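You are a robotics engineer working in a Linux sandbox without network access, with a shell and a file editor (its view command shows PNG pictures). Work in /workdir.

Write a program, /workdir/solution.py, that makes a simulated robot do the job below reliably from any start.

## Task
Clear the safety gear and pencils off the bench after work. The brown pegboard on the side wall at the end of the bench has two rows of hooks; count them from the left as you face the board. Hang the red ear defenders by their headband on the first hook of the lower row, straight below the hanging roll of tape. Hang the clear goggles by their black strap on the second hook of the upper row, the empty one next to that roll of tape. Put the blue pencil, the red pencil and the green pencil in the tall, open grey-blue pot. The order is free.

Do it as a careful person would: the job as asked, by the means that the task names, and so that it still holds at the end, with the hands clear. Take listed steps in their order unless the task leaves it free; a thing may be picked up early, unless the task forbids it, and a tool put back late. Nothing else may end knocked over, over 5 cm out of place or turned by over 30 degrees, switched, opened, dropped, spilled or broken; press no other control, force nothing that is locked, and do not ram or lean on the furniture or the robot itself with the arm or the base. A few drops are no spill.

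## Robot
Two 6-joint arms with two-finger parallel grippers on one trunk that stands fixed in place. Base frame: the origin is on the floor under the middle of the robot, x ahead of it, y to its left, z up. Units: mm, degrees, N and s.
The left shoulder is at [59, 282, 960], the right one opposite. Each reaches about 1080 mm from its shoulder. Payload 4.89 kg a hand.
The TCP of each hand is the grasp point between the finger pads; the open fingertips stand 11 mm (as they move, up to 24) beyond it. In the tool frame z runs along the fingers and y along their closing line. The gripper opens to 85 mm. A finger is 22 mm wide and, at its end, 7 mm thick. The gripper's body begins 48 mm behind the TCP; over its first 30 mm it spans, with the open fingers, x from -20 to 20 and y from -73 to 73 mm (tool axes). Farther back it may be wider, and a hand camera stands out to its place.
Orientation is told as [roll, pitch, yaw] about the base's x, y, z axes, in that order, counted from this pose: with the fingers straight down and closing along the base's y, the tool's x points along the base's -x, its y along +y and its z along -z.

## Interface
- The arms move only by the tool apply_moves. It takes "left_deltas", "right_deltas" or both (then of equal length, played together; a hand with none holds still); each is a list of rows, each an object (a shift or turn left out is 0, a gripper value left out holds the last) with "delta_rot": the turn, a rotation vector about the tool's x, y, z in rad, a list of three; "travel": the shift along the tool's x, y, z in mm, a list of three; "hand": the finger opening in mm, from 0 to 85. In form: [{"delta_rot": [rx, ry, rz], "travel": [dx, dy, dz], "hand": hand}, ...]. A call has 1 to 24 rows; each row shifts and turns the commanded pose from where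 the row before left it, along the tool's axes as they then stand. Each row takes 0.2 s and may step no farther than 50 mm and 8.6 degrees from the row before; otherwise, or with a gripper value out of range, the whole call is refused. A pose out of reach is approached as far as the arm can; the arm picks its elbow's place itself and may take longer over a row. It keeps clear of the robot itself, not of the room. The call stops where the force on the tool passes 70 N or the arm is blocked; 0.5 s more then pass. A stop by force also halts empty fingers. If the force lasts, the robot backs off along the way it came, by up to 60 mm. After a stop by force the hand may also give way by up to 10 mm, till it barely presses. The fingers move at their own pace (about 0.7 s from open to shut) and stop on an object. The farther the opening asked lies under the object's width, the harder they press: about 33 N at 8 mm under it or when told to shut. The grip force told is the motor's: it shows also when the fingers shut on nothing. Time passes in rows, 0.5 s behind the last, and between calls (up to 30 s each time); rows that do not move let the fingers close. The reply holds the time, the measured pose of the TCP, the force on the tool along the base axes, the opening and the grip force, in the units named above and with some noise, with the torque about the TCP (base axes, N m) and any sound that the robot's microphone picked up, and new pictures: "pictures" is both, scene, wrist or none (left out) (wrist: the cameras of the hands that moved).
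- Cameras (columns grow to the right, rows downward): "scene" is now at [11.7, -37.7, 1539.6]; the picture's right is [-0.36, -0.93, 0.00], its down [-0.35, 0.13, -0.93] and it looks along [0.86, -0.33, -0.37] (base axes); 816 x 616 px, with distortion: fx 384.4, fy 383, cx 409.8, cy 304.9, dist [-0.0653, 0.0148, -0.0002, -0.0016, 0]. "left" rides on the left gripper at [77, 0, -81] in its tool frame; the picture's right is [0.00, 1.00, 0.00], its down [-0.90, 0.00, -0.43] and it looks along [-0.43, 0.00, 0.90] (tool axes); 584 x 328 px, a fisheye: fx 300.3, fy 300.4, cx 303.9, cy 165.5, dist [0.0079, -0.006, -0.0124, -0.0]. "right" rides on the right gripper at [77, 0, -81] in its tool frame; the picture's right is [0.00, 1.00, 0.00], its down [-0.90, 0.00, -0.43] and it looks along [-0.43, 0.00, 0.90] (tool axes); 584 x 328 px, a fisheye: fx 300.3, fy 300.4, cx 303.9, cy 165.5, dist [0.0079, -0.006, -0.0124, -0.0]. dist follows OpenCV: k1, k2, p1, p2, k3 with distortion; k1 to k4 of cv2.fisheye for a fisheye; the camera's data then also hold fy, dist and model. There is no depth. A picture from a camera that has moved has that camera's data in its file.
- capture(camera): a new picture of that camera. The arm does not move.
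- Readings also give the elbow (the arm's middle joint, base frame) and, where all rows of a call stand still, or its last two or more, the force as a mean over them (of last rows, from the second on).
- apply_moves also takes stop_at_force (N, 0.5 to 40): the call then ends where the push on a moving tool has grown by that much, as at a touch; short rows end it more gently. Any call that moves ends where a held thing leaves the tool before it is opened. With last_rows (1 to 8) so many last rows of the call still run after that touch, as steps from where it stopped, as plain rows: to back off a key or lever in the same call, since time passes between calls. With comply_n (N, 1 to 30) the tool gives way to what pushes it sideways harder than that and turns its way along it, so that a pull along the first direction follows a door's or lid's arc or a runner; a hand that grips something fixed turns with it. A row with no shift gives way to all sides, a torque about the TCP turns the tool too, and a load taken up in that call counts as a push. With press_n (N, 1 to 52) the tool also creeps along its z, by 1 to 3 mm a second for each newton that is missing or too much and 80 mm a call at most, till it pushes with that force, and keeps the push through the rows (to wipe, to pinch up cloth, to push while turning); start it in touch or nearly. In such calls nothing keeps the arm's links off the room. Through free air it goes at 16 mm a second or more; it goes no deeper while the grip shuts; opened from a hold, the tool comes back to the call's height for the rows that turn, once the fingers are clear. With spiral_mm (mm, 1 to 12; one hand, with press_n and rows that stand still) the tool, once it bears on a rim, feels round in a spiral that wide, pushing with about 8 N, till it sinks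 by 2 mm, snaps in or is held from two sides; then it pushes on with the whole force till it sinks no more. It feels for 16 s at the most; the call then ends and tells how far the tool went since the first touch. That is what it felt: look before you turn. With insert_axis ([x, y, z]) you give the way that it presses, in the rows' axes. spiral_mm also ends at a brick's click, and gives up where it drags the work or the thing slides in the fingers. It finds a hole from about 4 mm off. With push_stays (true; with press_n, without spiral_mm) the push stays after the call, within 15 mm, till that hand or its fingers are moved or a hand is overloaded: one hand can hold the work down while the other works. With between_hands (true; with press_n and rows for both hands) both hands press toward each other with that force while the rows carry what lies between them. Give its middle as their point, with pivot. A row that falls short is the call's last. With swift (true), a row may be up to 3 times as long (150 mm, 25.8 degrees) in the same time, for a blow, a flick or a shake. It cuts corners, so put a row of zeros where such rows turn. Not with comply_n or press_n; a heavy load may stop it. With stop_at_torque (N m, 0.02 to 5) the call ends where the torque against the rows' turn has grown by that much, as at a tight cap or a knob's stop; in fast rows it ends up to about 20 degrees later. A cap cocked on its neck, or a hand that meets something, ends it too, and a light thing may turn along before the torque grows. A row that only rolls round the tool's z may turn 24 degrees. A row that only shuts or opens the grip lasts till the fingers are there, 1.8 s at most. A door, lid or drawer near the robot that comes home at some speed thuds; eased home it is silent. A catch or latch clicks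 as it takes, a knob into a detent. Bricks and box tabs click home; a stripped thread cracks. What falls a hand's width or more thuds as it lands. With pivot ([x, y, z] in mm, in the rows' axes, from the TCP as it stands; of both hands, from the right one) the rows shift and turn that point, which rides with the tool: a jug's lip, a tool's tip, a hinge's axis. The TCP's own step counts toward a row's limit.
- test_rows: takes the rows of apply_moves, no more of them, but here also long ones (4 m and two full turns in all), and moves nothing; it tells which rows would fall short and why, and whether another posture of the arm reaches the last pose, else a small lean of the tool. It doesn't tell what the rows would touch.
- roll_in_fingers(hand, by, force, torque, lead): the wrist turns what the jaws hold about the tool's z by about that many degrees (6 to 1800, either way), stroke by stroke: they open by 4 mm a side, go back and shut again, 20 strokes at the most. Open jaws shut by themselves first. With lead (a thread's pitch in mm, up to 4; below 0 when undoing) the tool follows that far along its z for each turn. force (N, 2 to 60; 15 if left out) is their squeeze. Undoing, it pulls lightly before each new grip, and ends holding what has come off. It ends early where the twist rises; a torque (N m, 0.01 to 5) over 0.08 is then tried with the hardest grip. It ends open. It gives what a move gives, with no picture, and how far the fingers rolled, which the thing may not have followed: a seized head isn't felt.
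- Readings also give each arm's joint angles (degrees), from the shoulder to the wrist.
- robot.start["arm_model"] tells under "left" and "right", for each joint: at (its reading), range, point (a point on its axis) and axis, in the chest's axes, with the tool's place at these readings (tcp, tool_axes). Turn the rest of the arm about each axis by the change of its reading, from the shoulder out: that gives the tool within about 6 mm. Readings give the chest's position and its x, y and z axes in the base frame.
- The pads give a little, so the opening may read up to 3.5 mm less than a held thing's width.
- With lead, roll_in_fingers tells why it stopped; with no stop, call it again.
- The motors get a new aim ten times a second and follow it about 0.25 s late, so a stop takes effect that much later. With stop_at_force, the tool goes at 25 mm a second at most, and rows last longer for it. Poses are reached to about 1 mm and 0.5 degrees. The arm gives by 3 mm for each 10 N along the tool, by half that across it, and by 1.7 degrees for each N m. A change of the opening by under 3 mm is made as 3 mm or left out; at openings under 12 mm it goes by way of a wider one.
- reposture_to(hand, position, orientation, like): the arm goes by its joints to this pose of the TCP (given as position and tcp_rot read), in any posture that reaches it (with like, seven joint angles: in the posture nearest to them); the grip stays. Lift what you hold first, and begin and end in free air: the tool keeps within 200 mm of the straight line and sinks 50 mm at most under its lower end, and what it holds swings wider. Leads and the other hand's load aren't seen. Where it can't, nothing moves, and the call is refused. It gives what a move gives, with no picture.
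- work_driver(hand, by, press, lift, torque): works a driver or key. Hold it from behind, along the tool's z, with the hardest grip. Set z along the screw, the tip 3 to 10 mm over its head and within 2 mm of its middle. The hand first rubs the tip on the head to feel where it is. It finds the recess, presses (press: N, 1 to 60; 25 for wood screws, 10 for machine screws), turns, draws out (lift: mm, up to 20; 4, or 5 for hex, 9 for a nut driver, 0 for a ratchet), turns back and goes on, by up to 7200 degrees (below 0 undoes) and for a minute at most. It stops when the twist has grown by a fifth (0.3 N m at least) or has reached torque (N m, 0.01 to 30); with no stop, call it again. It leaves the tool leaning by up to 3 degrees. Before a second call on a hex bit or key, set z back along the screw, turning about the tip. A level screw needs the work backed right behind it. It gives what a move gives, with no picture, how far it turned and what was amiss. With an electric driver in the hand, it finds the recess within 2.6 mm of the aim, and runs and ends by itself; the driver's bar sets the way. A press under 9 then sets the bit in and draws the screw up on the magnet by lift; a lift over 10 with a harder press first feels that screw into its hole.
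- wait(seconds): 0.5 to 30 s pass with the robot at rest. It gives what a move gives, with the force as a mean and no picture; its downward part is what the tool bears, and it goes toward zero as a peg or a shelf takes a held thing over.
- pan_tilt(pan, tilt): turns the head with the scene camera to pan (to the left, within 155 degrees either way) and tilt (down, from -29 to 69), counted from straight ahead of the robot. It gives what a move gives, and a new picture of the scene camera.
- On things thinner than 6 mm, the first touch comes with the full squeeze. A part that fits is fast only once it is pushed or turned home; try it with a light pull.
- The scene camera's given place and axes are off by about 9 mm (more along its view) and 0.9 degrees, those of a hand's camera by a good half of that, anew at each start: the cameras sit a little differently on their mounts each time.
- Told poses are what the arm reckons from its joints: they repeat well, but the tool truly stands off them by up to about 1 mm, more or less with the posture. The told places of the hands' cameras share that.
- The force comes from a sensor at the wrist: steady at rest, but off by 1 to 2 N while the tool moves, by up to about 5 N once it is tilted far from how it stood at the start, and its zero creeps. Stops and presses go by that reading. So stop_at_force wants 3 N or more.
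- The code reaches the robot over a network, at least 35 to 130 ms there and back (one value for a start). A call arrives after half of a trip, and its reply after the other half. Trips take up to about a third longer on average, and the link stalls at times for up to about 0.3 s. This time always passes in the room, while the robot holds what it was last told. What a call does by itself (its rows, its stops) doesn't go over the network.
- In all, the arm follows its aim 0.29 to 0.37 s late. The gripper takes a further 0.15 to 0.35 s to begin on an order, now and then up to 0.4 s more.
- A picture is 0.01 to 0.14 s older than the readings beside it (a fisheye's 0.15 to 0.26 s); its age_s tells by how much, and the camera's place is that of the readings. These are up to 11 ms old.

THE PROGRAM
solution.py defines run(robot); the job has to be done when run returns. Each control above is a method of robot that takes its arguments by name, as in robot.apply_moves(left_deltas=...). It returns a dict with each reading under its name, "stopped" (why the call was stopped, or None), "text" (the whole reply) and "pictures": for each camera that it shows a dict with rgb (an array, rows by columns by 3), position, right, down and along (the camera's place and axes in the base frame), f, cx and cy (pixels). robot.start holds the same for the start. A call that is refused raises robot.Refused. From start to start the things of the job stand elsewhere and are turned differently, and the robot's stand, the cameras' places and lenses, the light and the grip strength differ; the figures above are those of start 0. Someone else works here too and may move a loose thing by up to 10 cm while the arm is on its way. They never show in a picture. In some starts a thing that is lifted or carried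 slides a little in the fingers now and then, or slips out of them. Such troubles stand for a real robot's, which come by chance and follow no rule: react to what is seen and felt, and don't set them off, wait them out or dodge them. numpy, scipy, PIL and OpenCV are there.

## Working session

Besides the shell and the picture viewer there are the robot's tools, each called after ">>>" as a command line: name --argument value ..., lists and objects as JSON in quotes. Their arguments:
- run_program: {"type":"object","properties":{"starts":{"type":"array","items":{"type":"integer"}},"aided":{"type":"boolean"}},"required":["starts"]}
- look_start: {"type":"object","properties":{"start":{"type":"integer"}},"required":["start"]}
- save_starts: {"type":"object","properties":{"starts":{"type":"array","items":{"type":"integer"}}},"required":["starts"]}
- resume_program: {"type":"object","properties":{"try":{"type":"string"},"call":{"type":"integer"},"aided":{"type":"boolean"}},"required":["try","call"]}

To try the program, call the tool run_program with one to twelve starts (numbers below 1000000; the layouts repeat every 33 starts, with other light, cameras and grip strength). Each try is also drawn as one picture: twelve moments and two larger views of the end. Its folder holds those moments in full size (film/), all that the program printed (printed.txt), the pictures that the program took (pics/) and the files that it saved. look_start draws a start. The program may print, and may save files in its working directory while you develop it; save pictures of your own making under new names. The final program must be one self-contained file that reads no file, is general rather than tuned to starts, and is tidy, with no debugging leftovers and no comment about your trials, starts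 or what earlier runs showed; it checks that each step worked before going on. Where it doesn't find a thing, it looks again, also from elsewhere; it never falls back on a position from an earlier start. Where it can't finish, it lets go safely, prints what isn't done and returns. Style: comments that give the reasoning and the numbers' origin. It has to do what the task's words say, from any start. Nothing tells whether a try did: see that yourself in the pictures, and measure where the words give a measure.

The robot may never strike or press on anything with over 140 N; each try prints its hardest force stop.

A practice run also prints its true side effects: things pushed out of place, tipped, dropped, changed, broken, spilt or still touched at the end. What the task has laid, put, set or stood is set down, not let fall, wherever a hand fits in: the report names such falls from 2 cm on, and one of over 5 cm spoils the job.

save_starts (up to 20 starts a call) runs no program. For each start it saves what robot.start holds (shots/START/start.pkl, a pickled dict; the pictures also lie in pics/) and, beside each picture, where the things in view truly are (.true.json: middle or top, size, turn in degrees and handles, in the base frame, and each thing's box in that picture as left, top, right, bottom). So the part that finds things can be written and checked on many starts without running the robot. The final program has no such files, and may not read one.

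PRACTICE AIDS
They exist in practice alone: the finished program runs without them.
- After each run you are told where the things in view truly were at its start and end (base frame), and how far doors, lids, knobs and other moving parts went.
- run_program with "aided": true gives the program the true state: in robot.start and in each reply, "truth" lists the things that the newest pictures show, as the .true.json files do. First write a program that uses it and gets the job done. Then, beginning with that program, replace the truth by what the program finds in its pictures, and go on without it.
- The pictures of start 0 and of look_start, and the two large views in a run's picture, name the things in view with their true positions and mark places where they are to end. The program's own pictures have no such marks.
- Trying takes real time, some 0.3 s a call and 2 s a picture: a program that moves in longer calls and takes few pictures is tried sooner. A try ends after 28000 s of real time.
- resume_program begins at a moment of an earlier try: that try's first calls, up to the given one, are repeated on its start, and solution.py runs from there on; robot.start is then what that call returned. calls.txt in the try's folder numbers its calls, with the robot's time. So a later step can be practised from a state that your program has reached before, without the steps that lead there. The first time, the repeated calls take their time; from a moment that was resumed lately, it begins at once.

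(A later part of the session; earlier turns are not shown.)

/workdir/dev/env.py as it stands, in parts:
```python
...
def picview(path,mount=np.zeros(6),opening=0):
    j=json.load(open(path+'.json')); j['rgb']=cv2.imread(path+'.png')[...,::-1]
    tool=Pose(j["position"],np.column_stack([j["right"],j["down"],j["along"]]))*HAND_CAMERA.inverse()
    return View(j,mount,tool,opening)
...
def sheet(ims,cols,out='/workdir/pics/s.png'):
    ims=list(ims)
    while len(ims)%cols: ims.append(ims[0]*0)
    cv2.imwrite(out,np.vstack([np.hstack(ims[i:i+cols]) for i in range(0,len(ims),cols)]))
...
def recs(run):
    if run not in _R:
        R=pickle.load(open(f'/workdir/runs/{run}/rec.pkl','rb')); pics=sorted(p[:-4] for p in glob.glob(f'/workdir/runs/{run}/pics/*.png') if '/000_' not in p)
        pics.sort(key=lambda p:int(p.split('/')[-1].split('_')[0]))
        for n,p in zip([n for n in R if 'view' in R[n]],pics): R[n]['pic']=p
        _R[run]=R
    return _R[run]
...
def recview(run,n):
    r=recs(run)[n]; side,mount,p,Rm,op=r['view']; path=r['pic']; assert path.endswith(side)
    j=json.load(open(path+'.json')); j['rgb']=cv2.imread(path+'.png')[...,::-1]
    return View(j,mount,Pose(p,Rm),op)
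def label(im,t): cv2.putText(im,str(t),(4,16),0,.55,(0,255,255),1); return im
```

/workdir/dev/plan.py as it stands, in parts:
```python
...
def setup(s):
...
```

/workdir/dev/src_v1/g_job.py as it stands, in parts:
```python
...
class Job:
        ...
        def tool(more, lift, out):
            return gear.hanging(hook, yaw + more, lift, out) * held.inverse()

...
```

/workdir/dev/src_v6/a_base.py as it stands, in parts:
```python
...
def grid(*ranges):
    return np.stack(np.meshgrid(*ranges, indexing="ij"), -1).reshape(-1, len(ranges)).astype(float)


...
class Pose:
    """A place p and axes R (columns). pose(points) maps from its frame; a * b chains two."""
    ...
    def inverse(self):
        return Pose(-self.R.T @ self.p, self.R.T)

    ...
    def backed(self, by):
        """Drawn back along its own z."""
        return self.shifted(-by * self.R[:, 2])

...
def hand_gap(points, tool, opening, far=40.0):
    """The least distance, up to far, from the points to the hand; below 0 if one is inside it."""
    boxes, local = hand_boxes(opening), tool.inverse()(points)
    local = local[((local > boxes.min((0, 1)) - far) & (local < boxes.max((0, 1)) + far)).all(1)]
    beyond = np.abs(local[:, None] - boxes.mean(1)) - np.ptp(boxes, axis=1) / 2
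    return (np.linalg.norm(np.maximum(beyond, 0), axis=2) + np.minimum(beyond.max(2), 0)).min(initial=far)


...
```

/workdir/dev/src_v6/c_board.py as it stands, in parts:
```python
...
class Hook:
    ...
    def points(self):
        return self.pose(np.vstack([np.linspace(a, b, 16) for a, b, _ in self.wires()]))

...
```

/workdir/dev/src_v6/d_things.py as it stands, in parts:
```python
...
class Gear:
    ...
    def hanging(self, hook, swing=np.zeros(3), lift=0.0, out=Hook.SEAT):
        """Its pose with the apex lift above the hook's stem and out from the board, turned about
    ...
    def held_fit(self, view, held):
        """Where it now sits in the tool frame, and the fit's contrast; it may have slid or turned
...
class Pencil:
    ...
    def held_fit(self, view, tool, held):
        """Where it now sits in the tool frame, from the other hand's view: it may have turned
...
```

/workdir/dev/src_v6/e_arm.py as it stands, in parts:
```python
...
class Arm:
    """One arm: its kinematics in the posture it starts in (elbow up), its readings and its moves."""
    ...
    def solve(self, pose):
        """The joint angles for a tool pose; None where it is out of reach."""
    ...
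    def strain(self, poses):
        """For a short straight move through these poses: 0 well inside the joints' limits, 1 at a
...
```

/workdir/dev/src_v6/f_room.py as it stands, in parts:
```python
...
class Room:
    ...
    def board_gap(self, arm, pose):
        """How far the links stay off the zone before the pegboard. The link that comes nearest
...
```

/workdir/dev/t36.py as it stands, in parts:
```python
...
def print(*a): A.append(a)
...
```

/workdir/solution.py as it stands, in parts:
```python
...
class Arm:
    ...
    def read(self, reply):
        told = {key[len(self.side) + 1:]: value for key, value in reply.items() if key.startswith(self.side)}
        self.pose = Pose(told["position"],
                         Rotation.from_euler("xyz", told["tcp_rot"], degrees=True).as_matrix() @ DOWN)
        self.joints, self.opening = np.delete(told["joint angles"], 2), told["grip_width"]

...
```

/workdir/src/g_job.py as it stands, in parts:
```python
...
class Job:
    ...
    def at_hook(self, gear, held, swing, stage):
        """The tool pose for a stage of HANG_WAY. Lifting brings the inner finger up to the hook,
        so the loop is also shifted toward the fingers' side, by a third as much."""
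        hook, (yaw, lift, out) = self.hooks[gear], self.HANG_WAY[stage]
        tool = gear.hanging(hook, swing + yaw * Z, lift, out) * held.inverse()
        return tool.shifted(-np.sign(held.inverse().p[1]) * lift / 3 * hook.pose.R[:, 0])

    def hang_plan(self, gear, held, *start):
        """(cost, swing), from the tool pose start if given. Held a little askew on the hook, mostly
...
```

>>> run_program --starts '[212,218,225,228,198,199,200,201,207,222]'

```text
start 212: the program ran to its end; ended at 849 s after 279 calls; force stops 0; side effects: none; picture: runs/027_start212/film.png
truly, at the start (base frame, mm): ear defenders middle [694.0, -386.0, 891.0], turned -179.0 degrees; safety goggles middle [728.0, -164.0, 887.0], turned 5.0 degrees; top second tool board hook top [501.0, -778.0, 1656.0], turned -180.0 degrees; worn pencil middle [620.0, 50.0, 854.0], turned 90.0 degrees; blue brush pot middle [752.0, 37.0, 920.0], turned -103.0 degrees; worn pencil middle [670.0, 50.0, 854.0], turned 90.0 degrees; worn pencil middle [805.0, 203.0, 854.0], turned 73.0 degrees; porcelain mill jar middle [700.0, 404.0, 895.0], turned 90.0 degrees
truly, at the end (base frame, mm): ear defenders middle [678.0, -770.0, 1369.0], turned -168.0 degrees; safety goggles middle [500.0, -767.0, 1579.0], turned -176.0 degrees; top second tool board hook top [501.0, -778.0, 1656.0], turned -180.0 degrees; worn pencil middle [762.0, 50.0, 937.0], turned -129.0 degrees; blue brush pot middle [752.0, 37.0, 920.0], turned -103.0 degrees; worn pencil middle [771.0, 41.0, 937.0], turned -123.0 degrees; worn pencil middle [752.0, 33.0, 931.0], turned 132.0 degrees; g clamp middle [429.0, -812.0, 1377.0], turned -9.0 degrees
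truly, parts that move: three roll mill gap dial turns from 0 (shut) to 60 (open) degrees: 0 at the start, 0 to 0 on the way, 0 at the end; front jar roller turns from 0 (shut) to 360 (open) degrees: 0 at the start, 0 to 0 on the way, 0 at the end; jar mill speed dial turns from 0 (shut) to 120 (open) degrees: 0 at the start, 0 to 0 on the way, 0 at the end; feed roller of the mill turns from 0 (shut) to 360 (open) degrees: 0 at the start, 0 to 0 on the way, 0 at the end; back jar roller turns from 0 (shut) to 360 (open) degrees: 0 at the start, 0 to 0 on the way, 0 at the end; three roll mill run switch turns from -7 (shut) to 7 (open) degrees: -7 at the start, -7 to -7 on the way, -7 at the end; roller guard turns from 0 (shut) to 95 (open) degrees: -0 at the start, -0 to -0 on the way, -0 at the end; middle roller of the mill turns from 0 (shut) to 360 (open) degrees: -0 at the start, -0 to -0 on the way, -0 at the end
goggles: no clear way to the hook
recovering: the right arm was stopped: stopped in row 14 (right hand): the held thing left the tool; the commanded pose is now the measured one
All done.

start 218: the program ran to its end; ended at 769 s after 264 calls; force stops 0; side effects: none; picture: runs/027_start218/film.png
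truly, at the start (base frame, mm): ear defenders middle [700.0, -370.0, 891.0], turned 90.0 degrees; safety goggles middle [736.0, -181.0, 887.0], turned -98.0 degrees; top second tool board hook top [501.0, -778.0, 1656.0], turned -180.0 degrees; worn pencil middle [597.0, 39.0, 854.0], turned 91.0 degrees; blue brush pot middle [780.0, 0.0, 920.0], turned 90.0 degrees; worn pencil middle [733.0, 131.0, 854.0], turned 131.0 degrees; worn pencil middle [819.0, 208.0, 854.0], turned 96.0 degrees; porcelain mill jar middle [700.0, 404.0, 895.0], turned 90.0 degrees
truly, at the end (base frame, mm): ear defenders middle [680.0, -768.0, 1368.0], turned -171.0 degrees; safety goggles middle [500.0, -772.0, 1579.0], turned -179.0 degrees; top second tool board hook top [501.0, -778.0, 1656.0], turned -180.0 degrees; worn pencil middle [785.0, -2.0, 932.0], turned -139.0 degrees; blue brush pot middle [780.0, 0.0, 920.0], turned 90.0 degrees; worn pencil middle [773.0, -18.0, 936.0], turned -37.0 degrees; worn pencil middle [775.0, -12.0, 942.0], turned -49.0 degrees; g clamp middle [429.0, -812.0, 1377.0], turned -9.0 degrees
truly, parts that move: three roll mill gap dial turns from 0 (shut) to 60 (open) degrees: 0 at the start, 0 to 0 on the way, 0 at the end; front jar roller turns from 0 (shut) to 360 (open) degrees: 0 at the start, 0 to 0 on the way, 0 at the end; feed roller of the mill turns from 0 (shut) to 360 (open) degrees: 0 at the start, 0 to 0 on the way, 0 at the end; back jar roller turns from 0 (shut) to 360 (open) degrees: 0 at the start, 0 to 0 on the way, 0 at the end; three roll mill run switch turns from -7 (shut) to 7 (open) degrees: -7 at the start, -7 to -7 on the way, -7 at the end; roller guard turns from 0 (shut) to 95 (open) degrees: -0 at the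 start, -0 to -0 on the way, -0 at the end; middle roller of the mill turns from 0 (shut) to 360 (open) degrees: -0 at the start, -0 to -0 on the way, -0 at the end; sieve shaker start button slides from 0 (shut) to 4 (open) mm: -0 at the start, -0 to -0 on the way, -0 at the end
ear defenders: not where it was last seen
All done.

start 225: the program ran to its end; ended at 732 s after 242 calls; force stops 0; side effects: none; picture: runs/027_start225/film.png
truly, at the start (base frame, mm): ear defenders middle [682.0, -356.0, 891.0], turned 78.0 degrees; safety goggles middle [710.0, -180.0, 887.0], turned 90.0 degrees; top second tool board hook top [501.0, -778.0, 1656.0], turned -180.0 degrees; worn pencil middle [803.0, 76.0, 854.0], turned -4.0 degrees; blue brush pot middle [763.0, -28.0, 920.0], turned -176.0 degrees; worn pencil middle [616.0, 14.0, 854.0], turned 117.0 degrees; worn pencil middle [799.0, 384.0, 854.0], turned 91.0 degrees; porcelain mill jar middle [700.0, 404.0, 895.0], turned 90.0 degrees
truly, at the end (base frame, mm): ear defenders middle [677.0, -769.0, 1369.0], turned -166.0 degrees; safety goggles middle [498.0, -771.0, 1579.0], turned -167.0 degrees; top second tool board hook top [501.0, -778.0, 1656.0], turned -180.0 degrees; worn pencil middle [766.0, -27.0, 931.0], turned -123.0 degrees; blue brush pot middle [763.0, -28.0, 920.0], turned -176.0 degrees; worn pencil middle [780.0, -35.0, 939.0], turned -53.0 degrees; worn pencil middle [759.0, -40.0, 935.0], turned -50.0 degrees; g clamp middle [429.0, -812.0, 1377.0], turned -9.0 degrees
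truly, parts that move: three roll mill gap dial turns from 0 (shut) to 60 (open) degrees: 0 at the start, 0 to 0 on the way, 0 at the end; front jar roller turns from 0 (shut) to 360 (open) degrees: 0 at the start, 0 to 0 on the way, 0 at the end; feed roller of the mill turns from 0 (shut) to 360 (open) degrees: 0 at the start, 0 to 0 on the way, 0 at the end; back jar roller turns from 0 (shut) to 360 (open) degrees: 0 at the start, 0 to 0 on the way, 0 at the end; three roll mill run switch turns from -7 (shut) to 7 (open) degrees: -7 at the start, -7 to -7 on the way, -7 at the end; roller guard turns from 0 (shut) to 95 (open) degrees: -0 at the start, -0 to -0 on the way, -0 at the end; middle roller of the mill turns from 0 (shut) to 360 (open) degrees: -0 at the start, -0 to -0 on the way, -0 at the end; sieve shaker start button slides from 0 (shut) to 4 (open) mm: -0 at the start, -0 to -0 on the way, -0 at the end
All done.

start 228: the program ran to its end; ended at 712 s after 248 calls; force stops 0; side effects: none; picture: runs/027_start228/film.png
truly, at the start (base frame, mm): ear defenders middle [700.0, -470.0, 891.0], turned 90.0 degrees; bottom left tool board hook top [678.0, -878.0, 1453.0], turned -180.0 degrees; safety goggles middle [710.0, -280.0, 887.0], turned 90.0 degrees; top second tool board hook top [501.0, -878.0, 1656.0], turned -180.0 degrees; worn pencil middle [729.0, 136.0, 854.0], turned -105.0 degrees; blue brush pot middle [780.0, -109.0, 920.0], turned 18.0 degrees; worn pencil middle [621.0, 20.0, 854.0], turned -81.0 degrees; worn pencil middle [812.0, 216.0, 854.0], turned -78.0 degrees; porcelain mill jar middle [700.0, 304.0, 895.0], turned 90.0 degrees; open ended tube middle [679.0, 430.0, 862.0], turned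 0.0 degrees
truly, at the end (base frame, mm): ear defenders middle [680.0, -867.0, 1368.0], turned -172.0 degrees; safety goggles middle [500.0, -868.0, 1579.0], turned -175.0 degrees; top second tool board hook top [501.0, -878.0, 1656.0], turned -180.0 degrees; worn pencil middle [783.0, -127.0, 938.0], turned -38.0 degrees; blue brush pot middle [780.0, -109.0, 920.0], turned 18.0 degrees; worn pencil middle [788.0, -105.0, 931.0], turned 133.0 degrees; worn pencil middle [782.0, -112.0, 935.0], turned -44.0 degrees
truly, parts that move: jar mill speed dial turns from 0 (shut) to 120 (open) degrees: 0 at the start, 0 to 0 on the way, 0 at the end; front jar roller turns from 0 (shut) to 360 (open) degrees: 0 at the start, 0 to 0 on the way, 0 at the end; three roll mill gap dial turns from 0 (shut) to 60 (open) degrees: 0 at the start, 0 to 0 on the way, 0 at the end; back jar roller turns from 0 (shut) to 360 (open) degrees: 0 at the start, 0 to 0 on the way, 0 at the end; sieve shaker start button slides from 0 (shut) to 4 (open) mm: -0 at the start, -0 to -0 on the way, -0 at the end; feed roller of the mill turns from 0 (shut) to 360 (open) degrees: 0 at the start, 0 to 0 on the way, 0 at the end; roller guard turns from 0 (shut) to 95 (open) degrees: -0 at the start, -0 to -0 on the way, -0 at the end; sieve shaker timer dial turns from 0 (shut) to 60 (open) degrees: 0 at the start, 0 to 0 on the way, 0 at the end
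ear defenders: the right arm was stopped: stopped in row 9 (right hand): the held thing left the tool; the commanded pose is now the measured one
All done.

start 198: the program ran to its end; ended at 713 s after 245 calls; force stops 0; side effects: none; picture: runs/027_start198/film.png
truly, at the start (base frame, mm): ear defenders middle [750.0, -370.0, 891.0], turned 90.0 degrees; safety goggles middle [809.0, -153.0, 887.0], turned 88.0 degrees; top second tool board hook top [551.0, -778.0, 1656.0], turned -180.0 degrees; worn pencil middle [702.0, 79.0, 854.0], turned -70.0 degrees; blue brush pot middle [846.0, 50.0, 920.0], turned 164.0 degrees; worn pencil middle [699.0, 232.0, 854.0], turned 151.0 degrees; worn pencil middle [817.0, 230.0, 854.0], turned 100.0 degrees; porcelain mill jar middle [750.0, 404.0, 895.0], turned 90.0 degrees
truly, at the end (base frame, mm): ear defenders middle [727.0, -770.0, 1369.0], turned -170.0 degrees; safety goggles middle [549.0, -765.0, 1579.0], turned -174.0 degrees; top second tool board hook top [551.0, -778.0, 1656.0], turned -180.0 degrees; worn pencil middle [849.0, 31.0, 938.0], turned 135.0 degrees; blue brush pot middle [846.0, 50.0, 920.0], turned 164.0 degrees; worn pencil middle [861.0, 41.0, 939.0], turned -57.0 degrees; worn pencil middle [853.0, 42.0, 940.0], turned -43.0 degrees; g clamp middle [479.0, -812.0, 1377.0], turned -9.0 degrees
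truly, parts that move: three roll mill gap dial turns from 0 (shut) to 60 (open) degrees: 0 at the start, 0 to 0 on the way, 0 at the end; front jar roller turns from 0 (shut) to 360 (open) degrees: 0 at the start, 0 to 0 on the way, 0 at the end; jar mill speed dial turns from 0 (shut) to 120 (open) degrees: 0 at the start, 0 to 0 on the way, 0 at the end; feed roller of the mill turns from 0 (shut) to 360 (open) degrees: 0 at the start, 0 to 0 on the way, 0 at the end; three roll mill run switch turns from -7 (shut) to 7 (open) degrees: -7 at the start, -7 to -7 on the way, -7 at the end; roller guard turns from 0 (shut) to 95 (open) degrees: -0 at the start, -0 to -0 on the way, -0 at the end; sieve shaker start button slides from 0 (shut) to 4 (open) mm: -0 at the start, -0 to -0 on the way, -0 at the end; sieve shaker timer dial turns from 0 (shut) to 60 (open) degrees: 0 at the start, 0 to 0 on the way, 0 at the end
red pencil: not where it was last seen
All done.

start 199: the program ran to its end; ended at 651 s after 220 calls; force stops 0; side effects: none; picture: runs/027_start199/film.png
truly, at the start (base frame, mm): ear defenders middle [685.0, -391.0, 891.0], turned 14.0 degrees; safety goggles middle [710.0, -180.0, 887.0], turned 90.0 degrees; top second tool board hook top [501.0, -778.0, 1656.0], turned -180.0 degrees; worn pencil middle [630.0, 239.0, 854.0], turned 174.0 degrees; blue brush pot middle [777.0, 17.0, 920.0], turned -107.0 degrees; worn pencil middle [746.0, -69.0, 854.0], turned 179.0 degrees; worn pencil middle [596.0, 34.0, 854.0], turned 77.0 degrees; porcelain mill jar middle [700.0, 404.0, 895.0], turned 90.0 degrees
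truly, at the end (base frame, mm): ear defenders middle [683.0, -764.0, 1368.0], turned 177.0 degrees; safety goggles middle [501.0, -774.0, 1579.0], turned -176.0 degrees; top second tool board hook top [501.0, -778.0, 1656.0], turned -180.0 degrees; worn pencil middle [797.0, 14.0, 938.0], turned 131.0 degrees; blue brush pot middle [777.0, 17.0, 920.0], turned -107.0 degrees; worn pencil middle [783.0, 33.0, 939.0], turned 61.0 degrees; worn pencil middle [788.0, 16.0, 932.0], turned -113.0 degrees; g clamp middle [429.0, -812.0, 1377.0], turned -9.0 degrees
truly, parts that move: three roll mill gap dial turns from 0 (shut) to 60 (open) degrees: 0 at the start, 0 to 0 on the way, 0 at the end; front jar roller turns from 0 (shut) to 360 (open) degrees: 0 at the start, 0 to 0 on the way, 0 at the end; feed roller of the mill turns from 0 (shut) to 360 (open) degrees: 0 at the start, 0 to 0 on the way, 0 at the end; back jar roller turns from 0 (shut) to 360 (open) degrees: 0 at the start, 0 to 0 on the way, 0 at the end; three roll mill run switch turns from -7 (shut) to 7 (open) degrees: -7 at the start, -7 to -7 on the way, -7 at the end; roller guard turns from 0 (shut) to 95 (open) degrees: -0 at the start, -0 to -0 on the way, -0 at the end; middle roller of the mill turns from 0 (shut) to 360 (open) degrees: -0 at the start, -0 to -0 on the way, -0 at the end; sieve shaker start button slides from 0 (shut) to 4 (open) mm: -0 at the start, -0 to -0 on the way, -0 at the end
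All done.

start 200: the program ran to its end; ended at 672 s after 221 calls; force stops 0; side effects: none; picture: runs/027_start200/film.png
truly, at the start (base frame, mm): ear defenders middle [700.0, -370.0, 891.0], turned 90.0 degrees; safety goggles middle [638.0, -187.0, 887.0], turned 15.0 degrees; top second tool board hook top [501.0, -778.0, 1656.0], turned -180.0 degrees; worn pencil middle [734.0, 183.0, 854.0], turned 179.0 degrees; blue brush pot middle [803.0, 22.0, 920.0], turned 90.0 degrees; worn pencil middle [700.0, 41.0, 854.0], turned -97.0 degrees; worn pencil middle [668.0, 242.0, 854.0], turned 166.0 degrees; porcelain mill jar middle [700.0, 404.0, 895.0], turned 90.0 degrees
truly, at the end (base frame, mm): ear defenders middle [679.0, -766.0, 1369.0], turned -170.0 degrees; safety goggles middle [501.0, -772.0, 1579.0], turned 179.0 degrees; top second tool board hook top [501.0, -778.0, 1656.0], turned -180.0 degrees; worn pencil middle [804.0, 28.0, 934.0], turned 50.0 degrees; blue brush pot middle [803.0, 22.0, 920.0], turned 90.0 degrees; worn pencil middle [814.0, 9.0, 938.0], turned 135.0 degrees; worn pencil middle [819.0, 17.0, 937.0], turned 134.0 degrees; g clamp middle [429.0, -812.0, 1377.0], turned -9.0 degrees
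truly, parts that move: three roll mill gap dial turns from 0 (shut) to 60 (open) degrees: 0 at the start, 0 to 0 on the way, 0 at the end; front jar roller turns from 0 (shut) to 360 (open) degrees: -0 at the start, -0 to -0 on the way, 0 at the end; feed roller of the mill turns from 0 (shut) to 360 (open) degrees: 0 at the start, 0 to 0 on the way, 0 at the end; back jar roller turns from 0 (shut) to 360 (open) degrees: -0 at the start, -0 to -0 on the way, 0 at the end; three roll mill run switch turns from -7 (shut) to 7 (open) degrees: -7 at the start, -7 to -7 on the way, -7 at the end; roller guard turns from 0 (shut) to 95 (open) degrees: -0 at the start, -0 to -0 on the way, -0 at the end; middle roller of the mill turns from 0 (shut) to 360 (open) degrees: -0 at the start, -0 to -0 on the way, -0 at the end; sieve shaker start button slides from 0 (shut) to 4 (open) mm: -0 at the start, -0 to -0 on the way, -0 at the end
All done.

start 201: the program ran to its end; ended at 651 s after 221 calls; force stops 0; side effects: none; picture: runs/027_start201/film.png
truly, at the start (base frame, mm): ear defenders middle [700.0, -370.0, 891.0], turned 90.0 degrees; safety goggles middle [710.0, -180.0, 887.0], turned 90.0 degrees; top second tool board hook top [501.0, -778.0, 1656.0], turned -180.0 degrees; worn pencil middle [629.0, 166.0, 854.0], turned 87.0 degrees; blue brush pot middle [798.0, -27.0, 920.0], turned -169.0 degrees; worn pencil middle [686.0, 131.0, 854.0], turned 73.0 degrees; worn pencil middle [749.0, 160.0, 854.0], turned 86.0 degrees; porcelain mill jar middle [700.0, 404.0, 895.0], turned 90.0 degrees
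truly, at the end (base frame, mm): ear defenders middle [677.0, -770.0, 1369.0], turned -164.0 degrees; safety goggles middle [499.0, -774.0, 1579.0], turned -172.0 degrees; top second tool board hook top [501.0, -778.0, 1656.0], turned -180.0 degrees; worn pencil middle [813.0, -33.0, 936.0], turned 131.0 degrees; blue brush pot middle [798.0, -27.0, 920.0], turned -169.0 degrees; worn pencil middle [793.0, -39.0, 932.0], turned 146.0 degrees; worn pencil middle [796.0, -27.0, 934.0], turned 138.0 degrees; g clamp middle [429.0, -812.0, 1377.0], turned -9.0 degrees; cross screwdriver middle [195.0, -781.0, 1360.0], turned -132.0 degrees
truly, parts that move: three roll mill gap dial turns from 0 (shut) to 60 (open) degrees: 0 at the start, 0 to 0 on the way, 0 at the end; front jar roller turns from 0 (shut) to 360 (open) degrees: 0 at the start, 0 to 0 on the way, 0 at the end; feed roller of the mill turns from 0 (shut) to 360 (open) degrees: 0 at the start, 0 to 0 on the way, 0 at the end; back jar roller turns from 0 (shut) to 360 (open) degrees: 0 at the start, 0 to 0 on the way, 0 at the end; three roll mill run switch turns from -7 (shut) to 7 (open) degrees: -7 at the start, -7 to -7 on the way, -7 at the end; roller guard turns from 0 (shut) to 95 (open) degrees: -0 at the start, -0 to -0 on the way, -0 at the end; middle roller of the mill turns from 0 (shut) to 360 (open) degrees: -0 at the start, -0 to -0 on the way, -0 at the end; sieve shaker start button slides from 0 (shut) to 4 (open) mm: -0 at the start, -0 to -0 on the way, -0 at the end
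All done.

start 207: the program ran to its end; ended at 665 s after 220 calls; force stops 0; side effects: none; picture: runs/027_start207/film.png
truly, at the start (base frame, mm): ear defenders middle [700.0, -420.0, 891.0], turned 90.0 degrees; bottom left tool board hook top [678.0, -828.0, 1453.0], turned -180.0 degrees; safety goggles middle [756.0, -250.0, 887.0], turned -8.0 degrees; top second tool board hook top [501.0, -828.0, 1656.0], turned -180.0 degrees; worn pencil middle [611.0, 63.0, 854.0], turned -89.0 degrees; blue brush pot middle [757.0, -37.0, 920.0], turned -32.0 degrees; worn pencil middle [646.0, 220.0, 854.0], turned -31.0 degrees; worn pencil middle [774.0, 149.0, 854.0], turned -111.0 degrees; porcelain mill jar middle [700.0, 354.0, 895.0], turned 90.0 degrees
truly, at the end (base frame, mm): ear defenders middle [680.0, -818.0, 1368.0], turned -174.0 degrees; safety goggles middle [502.0, -817.0, 1580.0], turned -180.0 degrees; top second tool board hook top [501.0, -828.0, 1656.0], turned -180.0 degrees; worn pencil middle [758.0, -55.0, 936.0], turned 140.0 degrees; blue brush pot middle [757.0, -37.0, 920.0], turned -32.0 degrees; worn pencil middle [771.0, -45.0, 937.0], turned 127.0 degrees; worn pencil middle [764.0, -47.0, 940.0], turned -47.0 degrees
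truly, parts that move: three roll mill gap dial turns from 0 (shut) to 60 (open) degrees: 0 at the start, 0 to 0 on the way, 0 at the end; front jar roller turns from 0 (shut) to 360 (open) degrees: 0 at the start, 0 to 0 on the way, 0 at the end; back jar roller turns from 0 (shut) to 360 (open) degrees: 0 at the start, 0 to 0 on the way, 0 at the end; jar mill speed dial turns from 0 (shut) to 120 (open) degrees: 0 at the start, 0 to 0 on the way, 0 at the end; feed roller of the mill turns from 0 (shut) to 360 (open) degrees: 0 at the start, 0 to 0 on the way, 0 at the end; roller guard turns from 0 (shut) to 95 (open) degrees: -0 at the start, -0 to -0 on the way, -0 at the end; three roll mill run switch turns from -7 (shut) to 7 (open) degrees: -7 at the start, -7 to -7 on the way, -7 at the end; middle roller of the mill turns from 0 (shut) to 360 (open) degrees: -0 at the start, -0 to -0 on the way, -0 at the end
All done.

start 222: the program ran to its end; ended at 763 s after 259 calls; force stops 0; side effects: none; picture: runs/027_start222/film.png
truly, at the start (base frame, mm): ear defenders middle [700.0, -370.0, 891.0], turned 90.0 degrees; safety goggles middle [691.0, -177.0, 887.0], turned -34.0 degrees; top second tool board hook top [501.0, -778.0, 1656.0], turned -180.0 degrees; worn pencil middle [649.0, 54.0, 854.0], turned -108.0 degrees; blue brush pot middle [759.0, 52.0, 920.0], turned 91.0 degrees; worn pencil middle [615.0, 232.0, 854.0], turned 57.0 degrees; worn pencil middle [761.0, 237.0, 854.0], turned -35.0 degrees; porcelain mill jar middle [700.0, 404.0, 895.0], turned 90.0 degrees
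truly, at the end (base frame, mm): ear defenders middle [678.0, -771.0, 1369.0], turned -165.0 degrees; safety goggles middle [501.0, -767.0, 1579.0], turned 177.0 degrees; top second tool board hook top [501.0, -778.0, 1656.0], turned -180.0 degrees; worn pencil middle [768.0, 66.0, 938.0], turned 72.0 degrees; blue brush pot middle [759.0, 52.0, 920.0], turned 91.0 degrees; worn pencil middle [778.0, 51.0, 936.0], turned 123.0 degrees; worn pencil middle [762.0, 37.0, 936.0], turned 128.0 degrees; g clamp middle [429.0, -812.0, 1377.0], turned -9.0 degrees
truly, parts that move: three roll mill gap dial turns from 0 (shut) to 60 (open) degrees: 0 at the start, 0 to 0 on the way, 0 at the end; front jar roller turns from 0 (shut) to 360 (open) degrees: 0 at the start, 0 to 0 on the way, 0 at the end; jar mill speed dial turns from 0 (shut) to 120 (open) degrees: 0 at the start, 0 to 0 on the way, 0 at the end; feed roller of the mill turns from 0 (shut) to 360 (open) degrees: 0 at the start, 0 to 0 on the way, 0 at the end; back jar roller turns from 0 (shut) to 360 (open) degrees: 0 at the start, 0 to 0 on the way, 0 at the end; three roll mill run switch turns from -7 (shut) to 7 (open) degrees: -7 at the start, -7 to -7 on the way, -7 at the end; roller guard turns from 0 (shut) to 95 (open) degrees: -0 at the start, -0 to -0 on the way, -0 at the end; middle roller of the mill turns from 0 (shut) to 360 (open) degrees: -0 at the start, -0 to -0 on the way, -0 at the end
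goggles: something is in the way to the goggles
All done.
```

```bash
cd /workdir; cp solution.py dev/solution_027.py; python - <<'EOF'
exec(open('/workdir/dev/env.py').read())
d='/workdir/runs/027_start212/pics/'
ps=sorted(glob.glob(d+'*_right.png')); ps=[p for p in ps if 76<int(p.split('/')[-1][:3])<215]
print([p.split('/')[-1][:3] for p in ps])
ims=[label(cv2.imread(p),p.split('/')[-1][:3]+str(picview(p[:-4]).tool.p.round())) for p in ps]
sheet([cv2.resize(i,None,fx=.64,fy=.64,interpolation=cv2.INTER_AREA) for i in ims[:25]],5)
EOF
```

```text
['079', '081', '085', '093', '095', '101', '109', '111', '114', '126', '131', '133', '139', '144', '156', '158', '161', '163', '169', '171', '177', '185', '187', '189', '200', '205', '207']
```

View /workdir/pics/s.png

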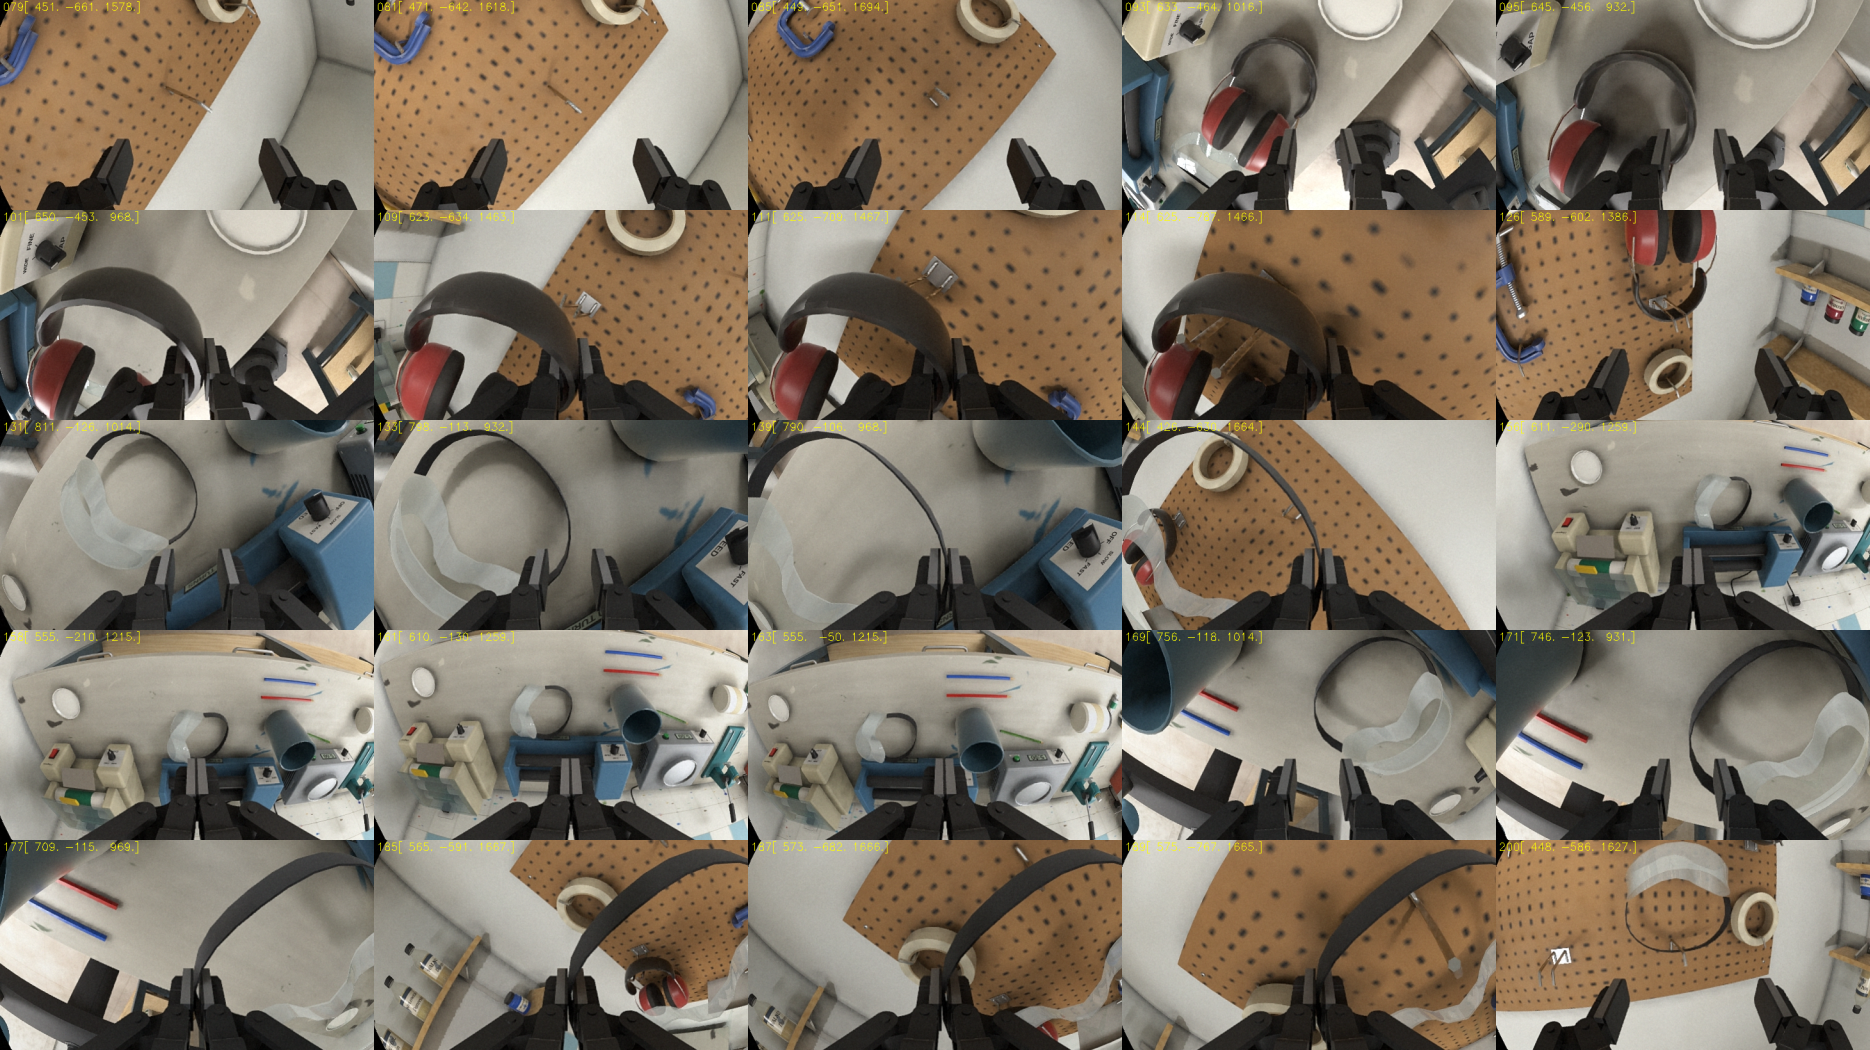

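```bash
cd /workdir; cat > dev/t61.py <<'EOF'
__name__='x'
exec(open('/workdir/dev/plan.py').read())
run='025_start47'; R=recs(run); J=setup(47); g=J.todo[1]; arm=J.right
print([l for l in open(f'/workdir/runs/{run}/log.txt') if 'hook' in l])
held0=Pose(*R[116]['fit']['args'][1]); v=recview(run,116); h1,c1=g.held_fit(v,held0)
v=recview(run,120); h2,c2=g.held_fit(v,h1)
def why(held,*start):
    hook=J.hooks[g]; rows=[]
    for swing in grid([-12,-6,0,6,12],[-10,0,10],np.arange(-8,26,4)):
        poses=[J.at_hook(g,held,swing,s) for s in range(4)]
        st=arm.strain([*start,*poses,poses[3].backed(55)])
        to_board=-(hook.pose.inverse()*g.hanging(hook,swing))(g.points)[:,1].max()
        o=hook.points(); rows.append([*swing,st,hand_gap(o,poses[2],2),hand_gap(o,poses[3],28),to_board+6,J.room.board_gap(arm,poses[3])])
    rows=np.array(rows); ok=np.column_stack([rows[:,3]<np.inf,rows[:,4:]>=4])
    print(' plan',J.hang_plan(g,held,*start),'ok share strain,gap2,gap3,board,link',ok.mean(0).round(2),'all',ok.all(1).sum())
    for r in rows[ok.sum(1)>=4][:6]: print('   ',r.round(1))
for name,h in (('grip',held0),('lifted',h1),('at board',h2)):
    print(name,(held0.inverse()*h).p.round(1),np.degrees(Rotation.from_matrix(h.R@held0.R.T).as_rotvec()).round(1)); why(h)
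print('with start',arm.solve(v.tool)); why(h2,v.tool)
print([ (arm.solve(J.at_hook(g,h2,np.zeros(3),s))) for s in range(4)])
EOF
python dev/t61.py 2>&1 | cut -c1-330
```

```text
['[55]    hook 0.35 [ 675.8 -826.6 1445.7] 5 [ 677.2 -831.2 1445.9]\n', '[65]    hook 0.51 [ 499.3 -828.2 1649.9] 4 [ 496.5 -828.8 1650.3]\n', '[120] goggles: no clear way to the hook\n']
   held goggles 0.53 [8.8 6.6]
   held goggles 0.46 [5.5 1.8]
grip [0. 0. 0.] [0. 0. 0.]
 plan (np.float64(0.15958298103609547), array([0., 0., 0.])) ok share strain,gap2,gap3,board,link [0.21 1.   1.   0.71 0.58] all 16
    [-12.  -10.   -8.    inf  40.   40.   39.1  52.1]
    [-12.  -10.   -4.    0.9  40.   40.   40.3  50.4]
    [-12.  -10.    0.    inf  40.   40.   40.6  48.2]
    [-12.  -10.    4.    inf  40.   40.   39.7  45.5]
    [-12.  -10.    8.    inf  40.   40.   37.9  42.4]
    [-12.  -10.   12.    inf  40.   40.   33.3  39. ]
lifted [3.3 0.1 8.2] [2.7 5.4 2.6]
 plan (np.float64(0.4231929870914269), array([0., 0., 4.])) ok share strain,gap2,gap3,board,link [0.22 1.   1.   0.71 0.5 ] all 14
    [-12.  -10.    0.    inf  40.   40.   40.6  46.7]
    [-12.  -10.    4.    0.4  40.   40.   39.7  44.7]
    [-12.  -10.    8.    inf  40.   40.   37.9  42.2]
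    [-12.  -10.   12.    inf  40.   40.   33.3  39.3]
    [-12.  -10.   16.    inf  40.   40.   27.7  36. ]
    [-12.  -10.   20.    inf  40.   40.   22.2  32.3]
at board [ 2.3 -1.1 13.4] [4.1 5.1 3.7]
 plan (np.float64(0.8170754966160501), array([0., 0., 4.])) ok share strain,gap2,gap3,board,link [0.28 1.   1.   0.71 0.41] all 15
    [-12.  -10.    0.    inf  40.   40.   40.6  40. ]
    [-12.  -10.    4.    0.5  40.   40.   39.7  38.3]
    [-12.  -10.    8.    inf  40.   40.   37.9  36. ]
    [-12.  -10.   12.    inf  40.   40.   33.3  33.2]
    [-12.  -10.   16.    inf  40.   40.   27.7  29.9]
    [-12.  -10.   20.    inf  40.   40.   22.2  26.3]
with start None
 plan (inf, None) ok share strain,gap2,gap3,board,link [0.   1.   1.   0.71 0.41] all 0
    [-12.  -10.    0.    inf  40.   40.   40.6  40. ]
    [-12.  -10.    4.    inf  40.   40.   39.7  38.3]
    [-12.  -10.    8.    inf  40.   40.   37.9  36. ]
    [-12.  -10.   12.    inf  40.   40.   33.3  33.2]
    [-12.  -10.   16.    inf  40.   40.   27.7  29.9]
    [-12.  -10.   20.    inf  40.   40.   22.2  26.3]
[array([-24.24883179,  -9.1827227 ,  78.58659372, 178.38166931,
       136.96301632, 114.3225947 ]), array([-29.69844431,  -1.91784425,  71.92370326, 181.22420657,
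       142.17689385, 111.38246151]), array([-38.59011021,   2.34653178,  67.82902055, 179.38666204,
       137.58549745, 114.00500064]), array([-37.54011556,   2.55566004,  72.47560133, 184.63093043,
       138.57585213, 113.48282511])]
```

```bash
cd /workdir; cat > /tmp/t62.py <<'EOF'
__name__='x'
exec(open('/workdir/dev/plan.py').read())
run='025_start47'; R=recs(run); J=setup(47); g=J.todo[1]; arm=J.right
for n in range(116,122): print(n,R[n]['right_joint angles'],R[n]['right_position'],R[n]['stack'][-3:])
v=recview(run,120); L=Arm.LIMITS.copy(); Arm.LIMITS=L*0+[-999,999]; print(arm.solve(v.tool).round(1))
v=picview('/workdir/runs/027_start212/pics/144_right'); print(arm.solve(v.tool).round(1))
held0=Pose(*R[116]['fit']['args'][1]); h1,c1=g.held_fit(recview(run,116),held0); Arm.LIMITS=L
J.hooks[g].pose=Pose([499.3,-828.2,1649.9],B); c,sw=J.hang_plan(g,h1); print(c,sw,[arm.solve(J.at_hook(g,h1,sw,s)).round() for s in range(4)])
EOF
python /tmp/t62.py
```

```text
116 [8.2, 43.5, 0.0, 54.0, 91.6, 79.8, 59.1] [783.2, -136.8, 969.9] ['look2', 'look', 'play']
117 [-7.7, 19.9, 0.0, 65.6, 124.2, 97.7, 84.4] [830.2, -421.0, 1266.2] ['travel', 'follow', 'play']
118 [-23.3, -3.8, 0.0, 77.0, 156.5, 115.9, 110.2] [599.1, -621.1, 1571.3] ['travel', 'follow', 'play']
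119 [-30.9, -14.8, 0.0, 82.5, 171.4, 123.1, 121.9] [427.6, -638.0, 1664.6] ['travel', 'follow', 'play']
120 [-30.9, -14.8, 0.0, 82.5, 171.4, 123.1, 121.9] [427.7, -638.0, 1664.6] ['look2', 'look', 'play']
121 [-30.9, -14.8, 0.0, 82.5, 171.4, 123.1, 121.9] [427.7, -638.0, 1664.6] ['recover', 'lay_back', 'play']Traceback (most recent call last):
  File "/tmp/t62.py", line 5, in <module>
    v=recview(run,120); L=Arm.LIMITS.copy(); Arm.LIMITS=L*0+[-999,999]; print(arm.solve(v.tool).round(1))
                                                                              ^^^^^^^^^^^^^^^^^^^^^^^
AttributeError: 'NoneType' object has no attribute 'round'
```

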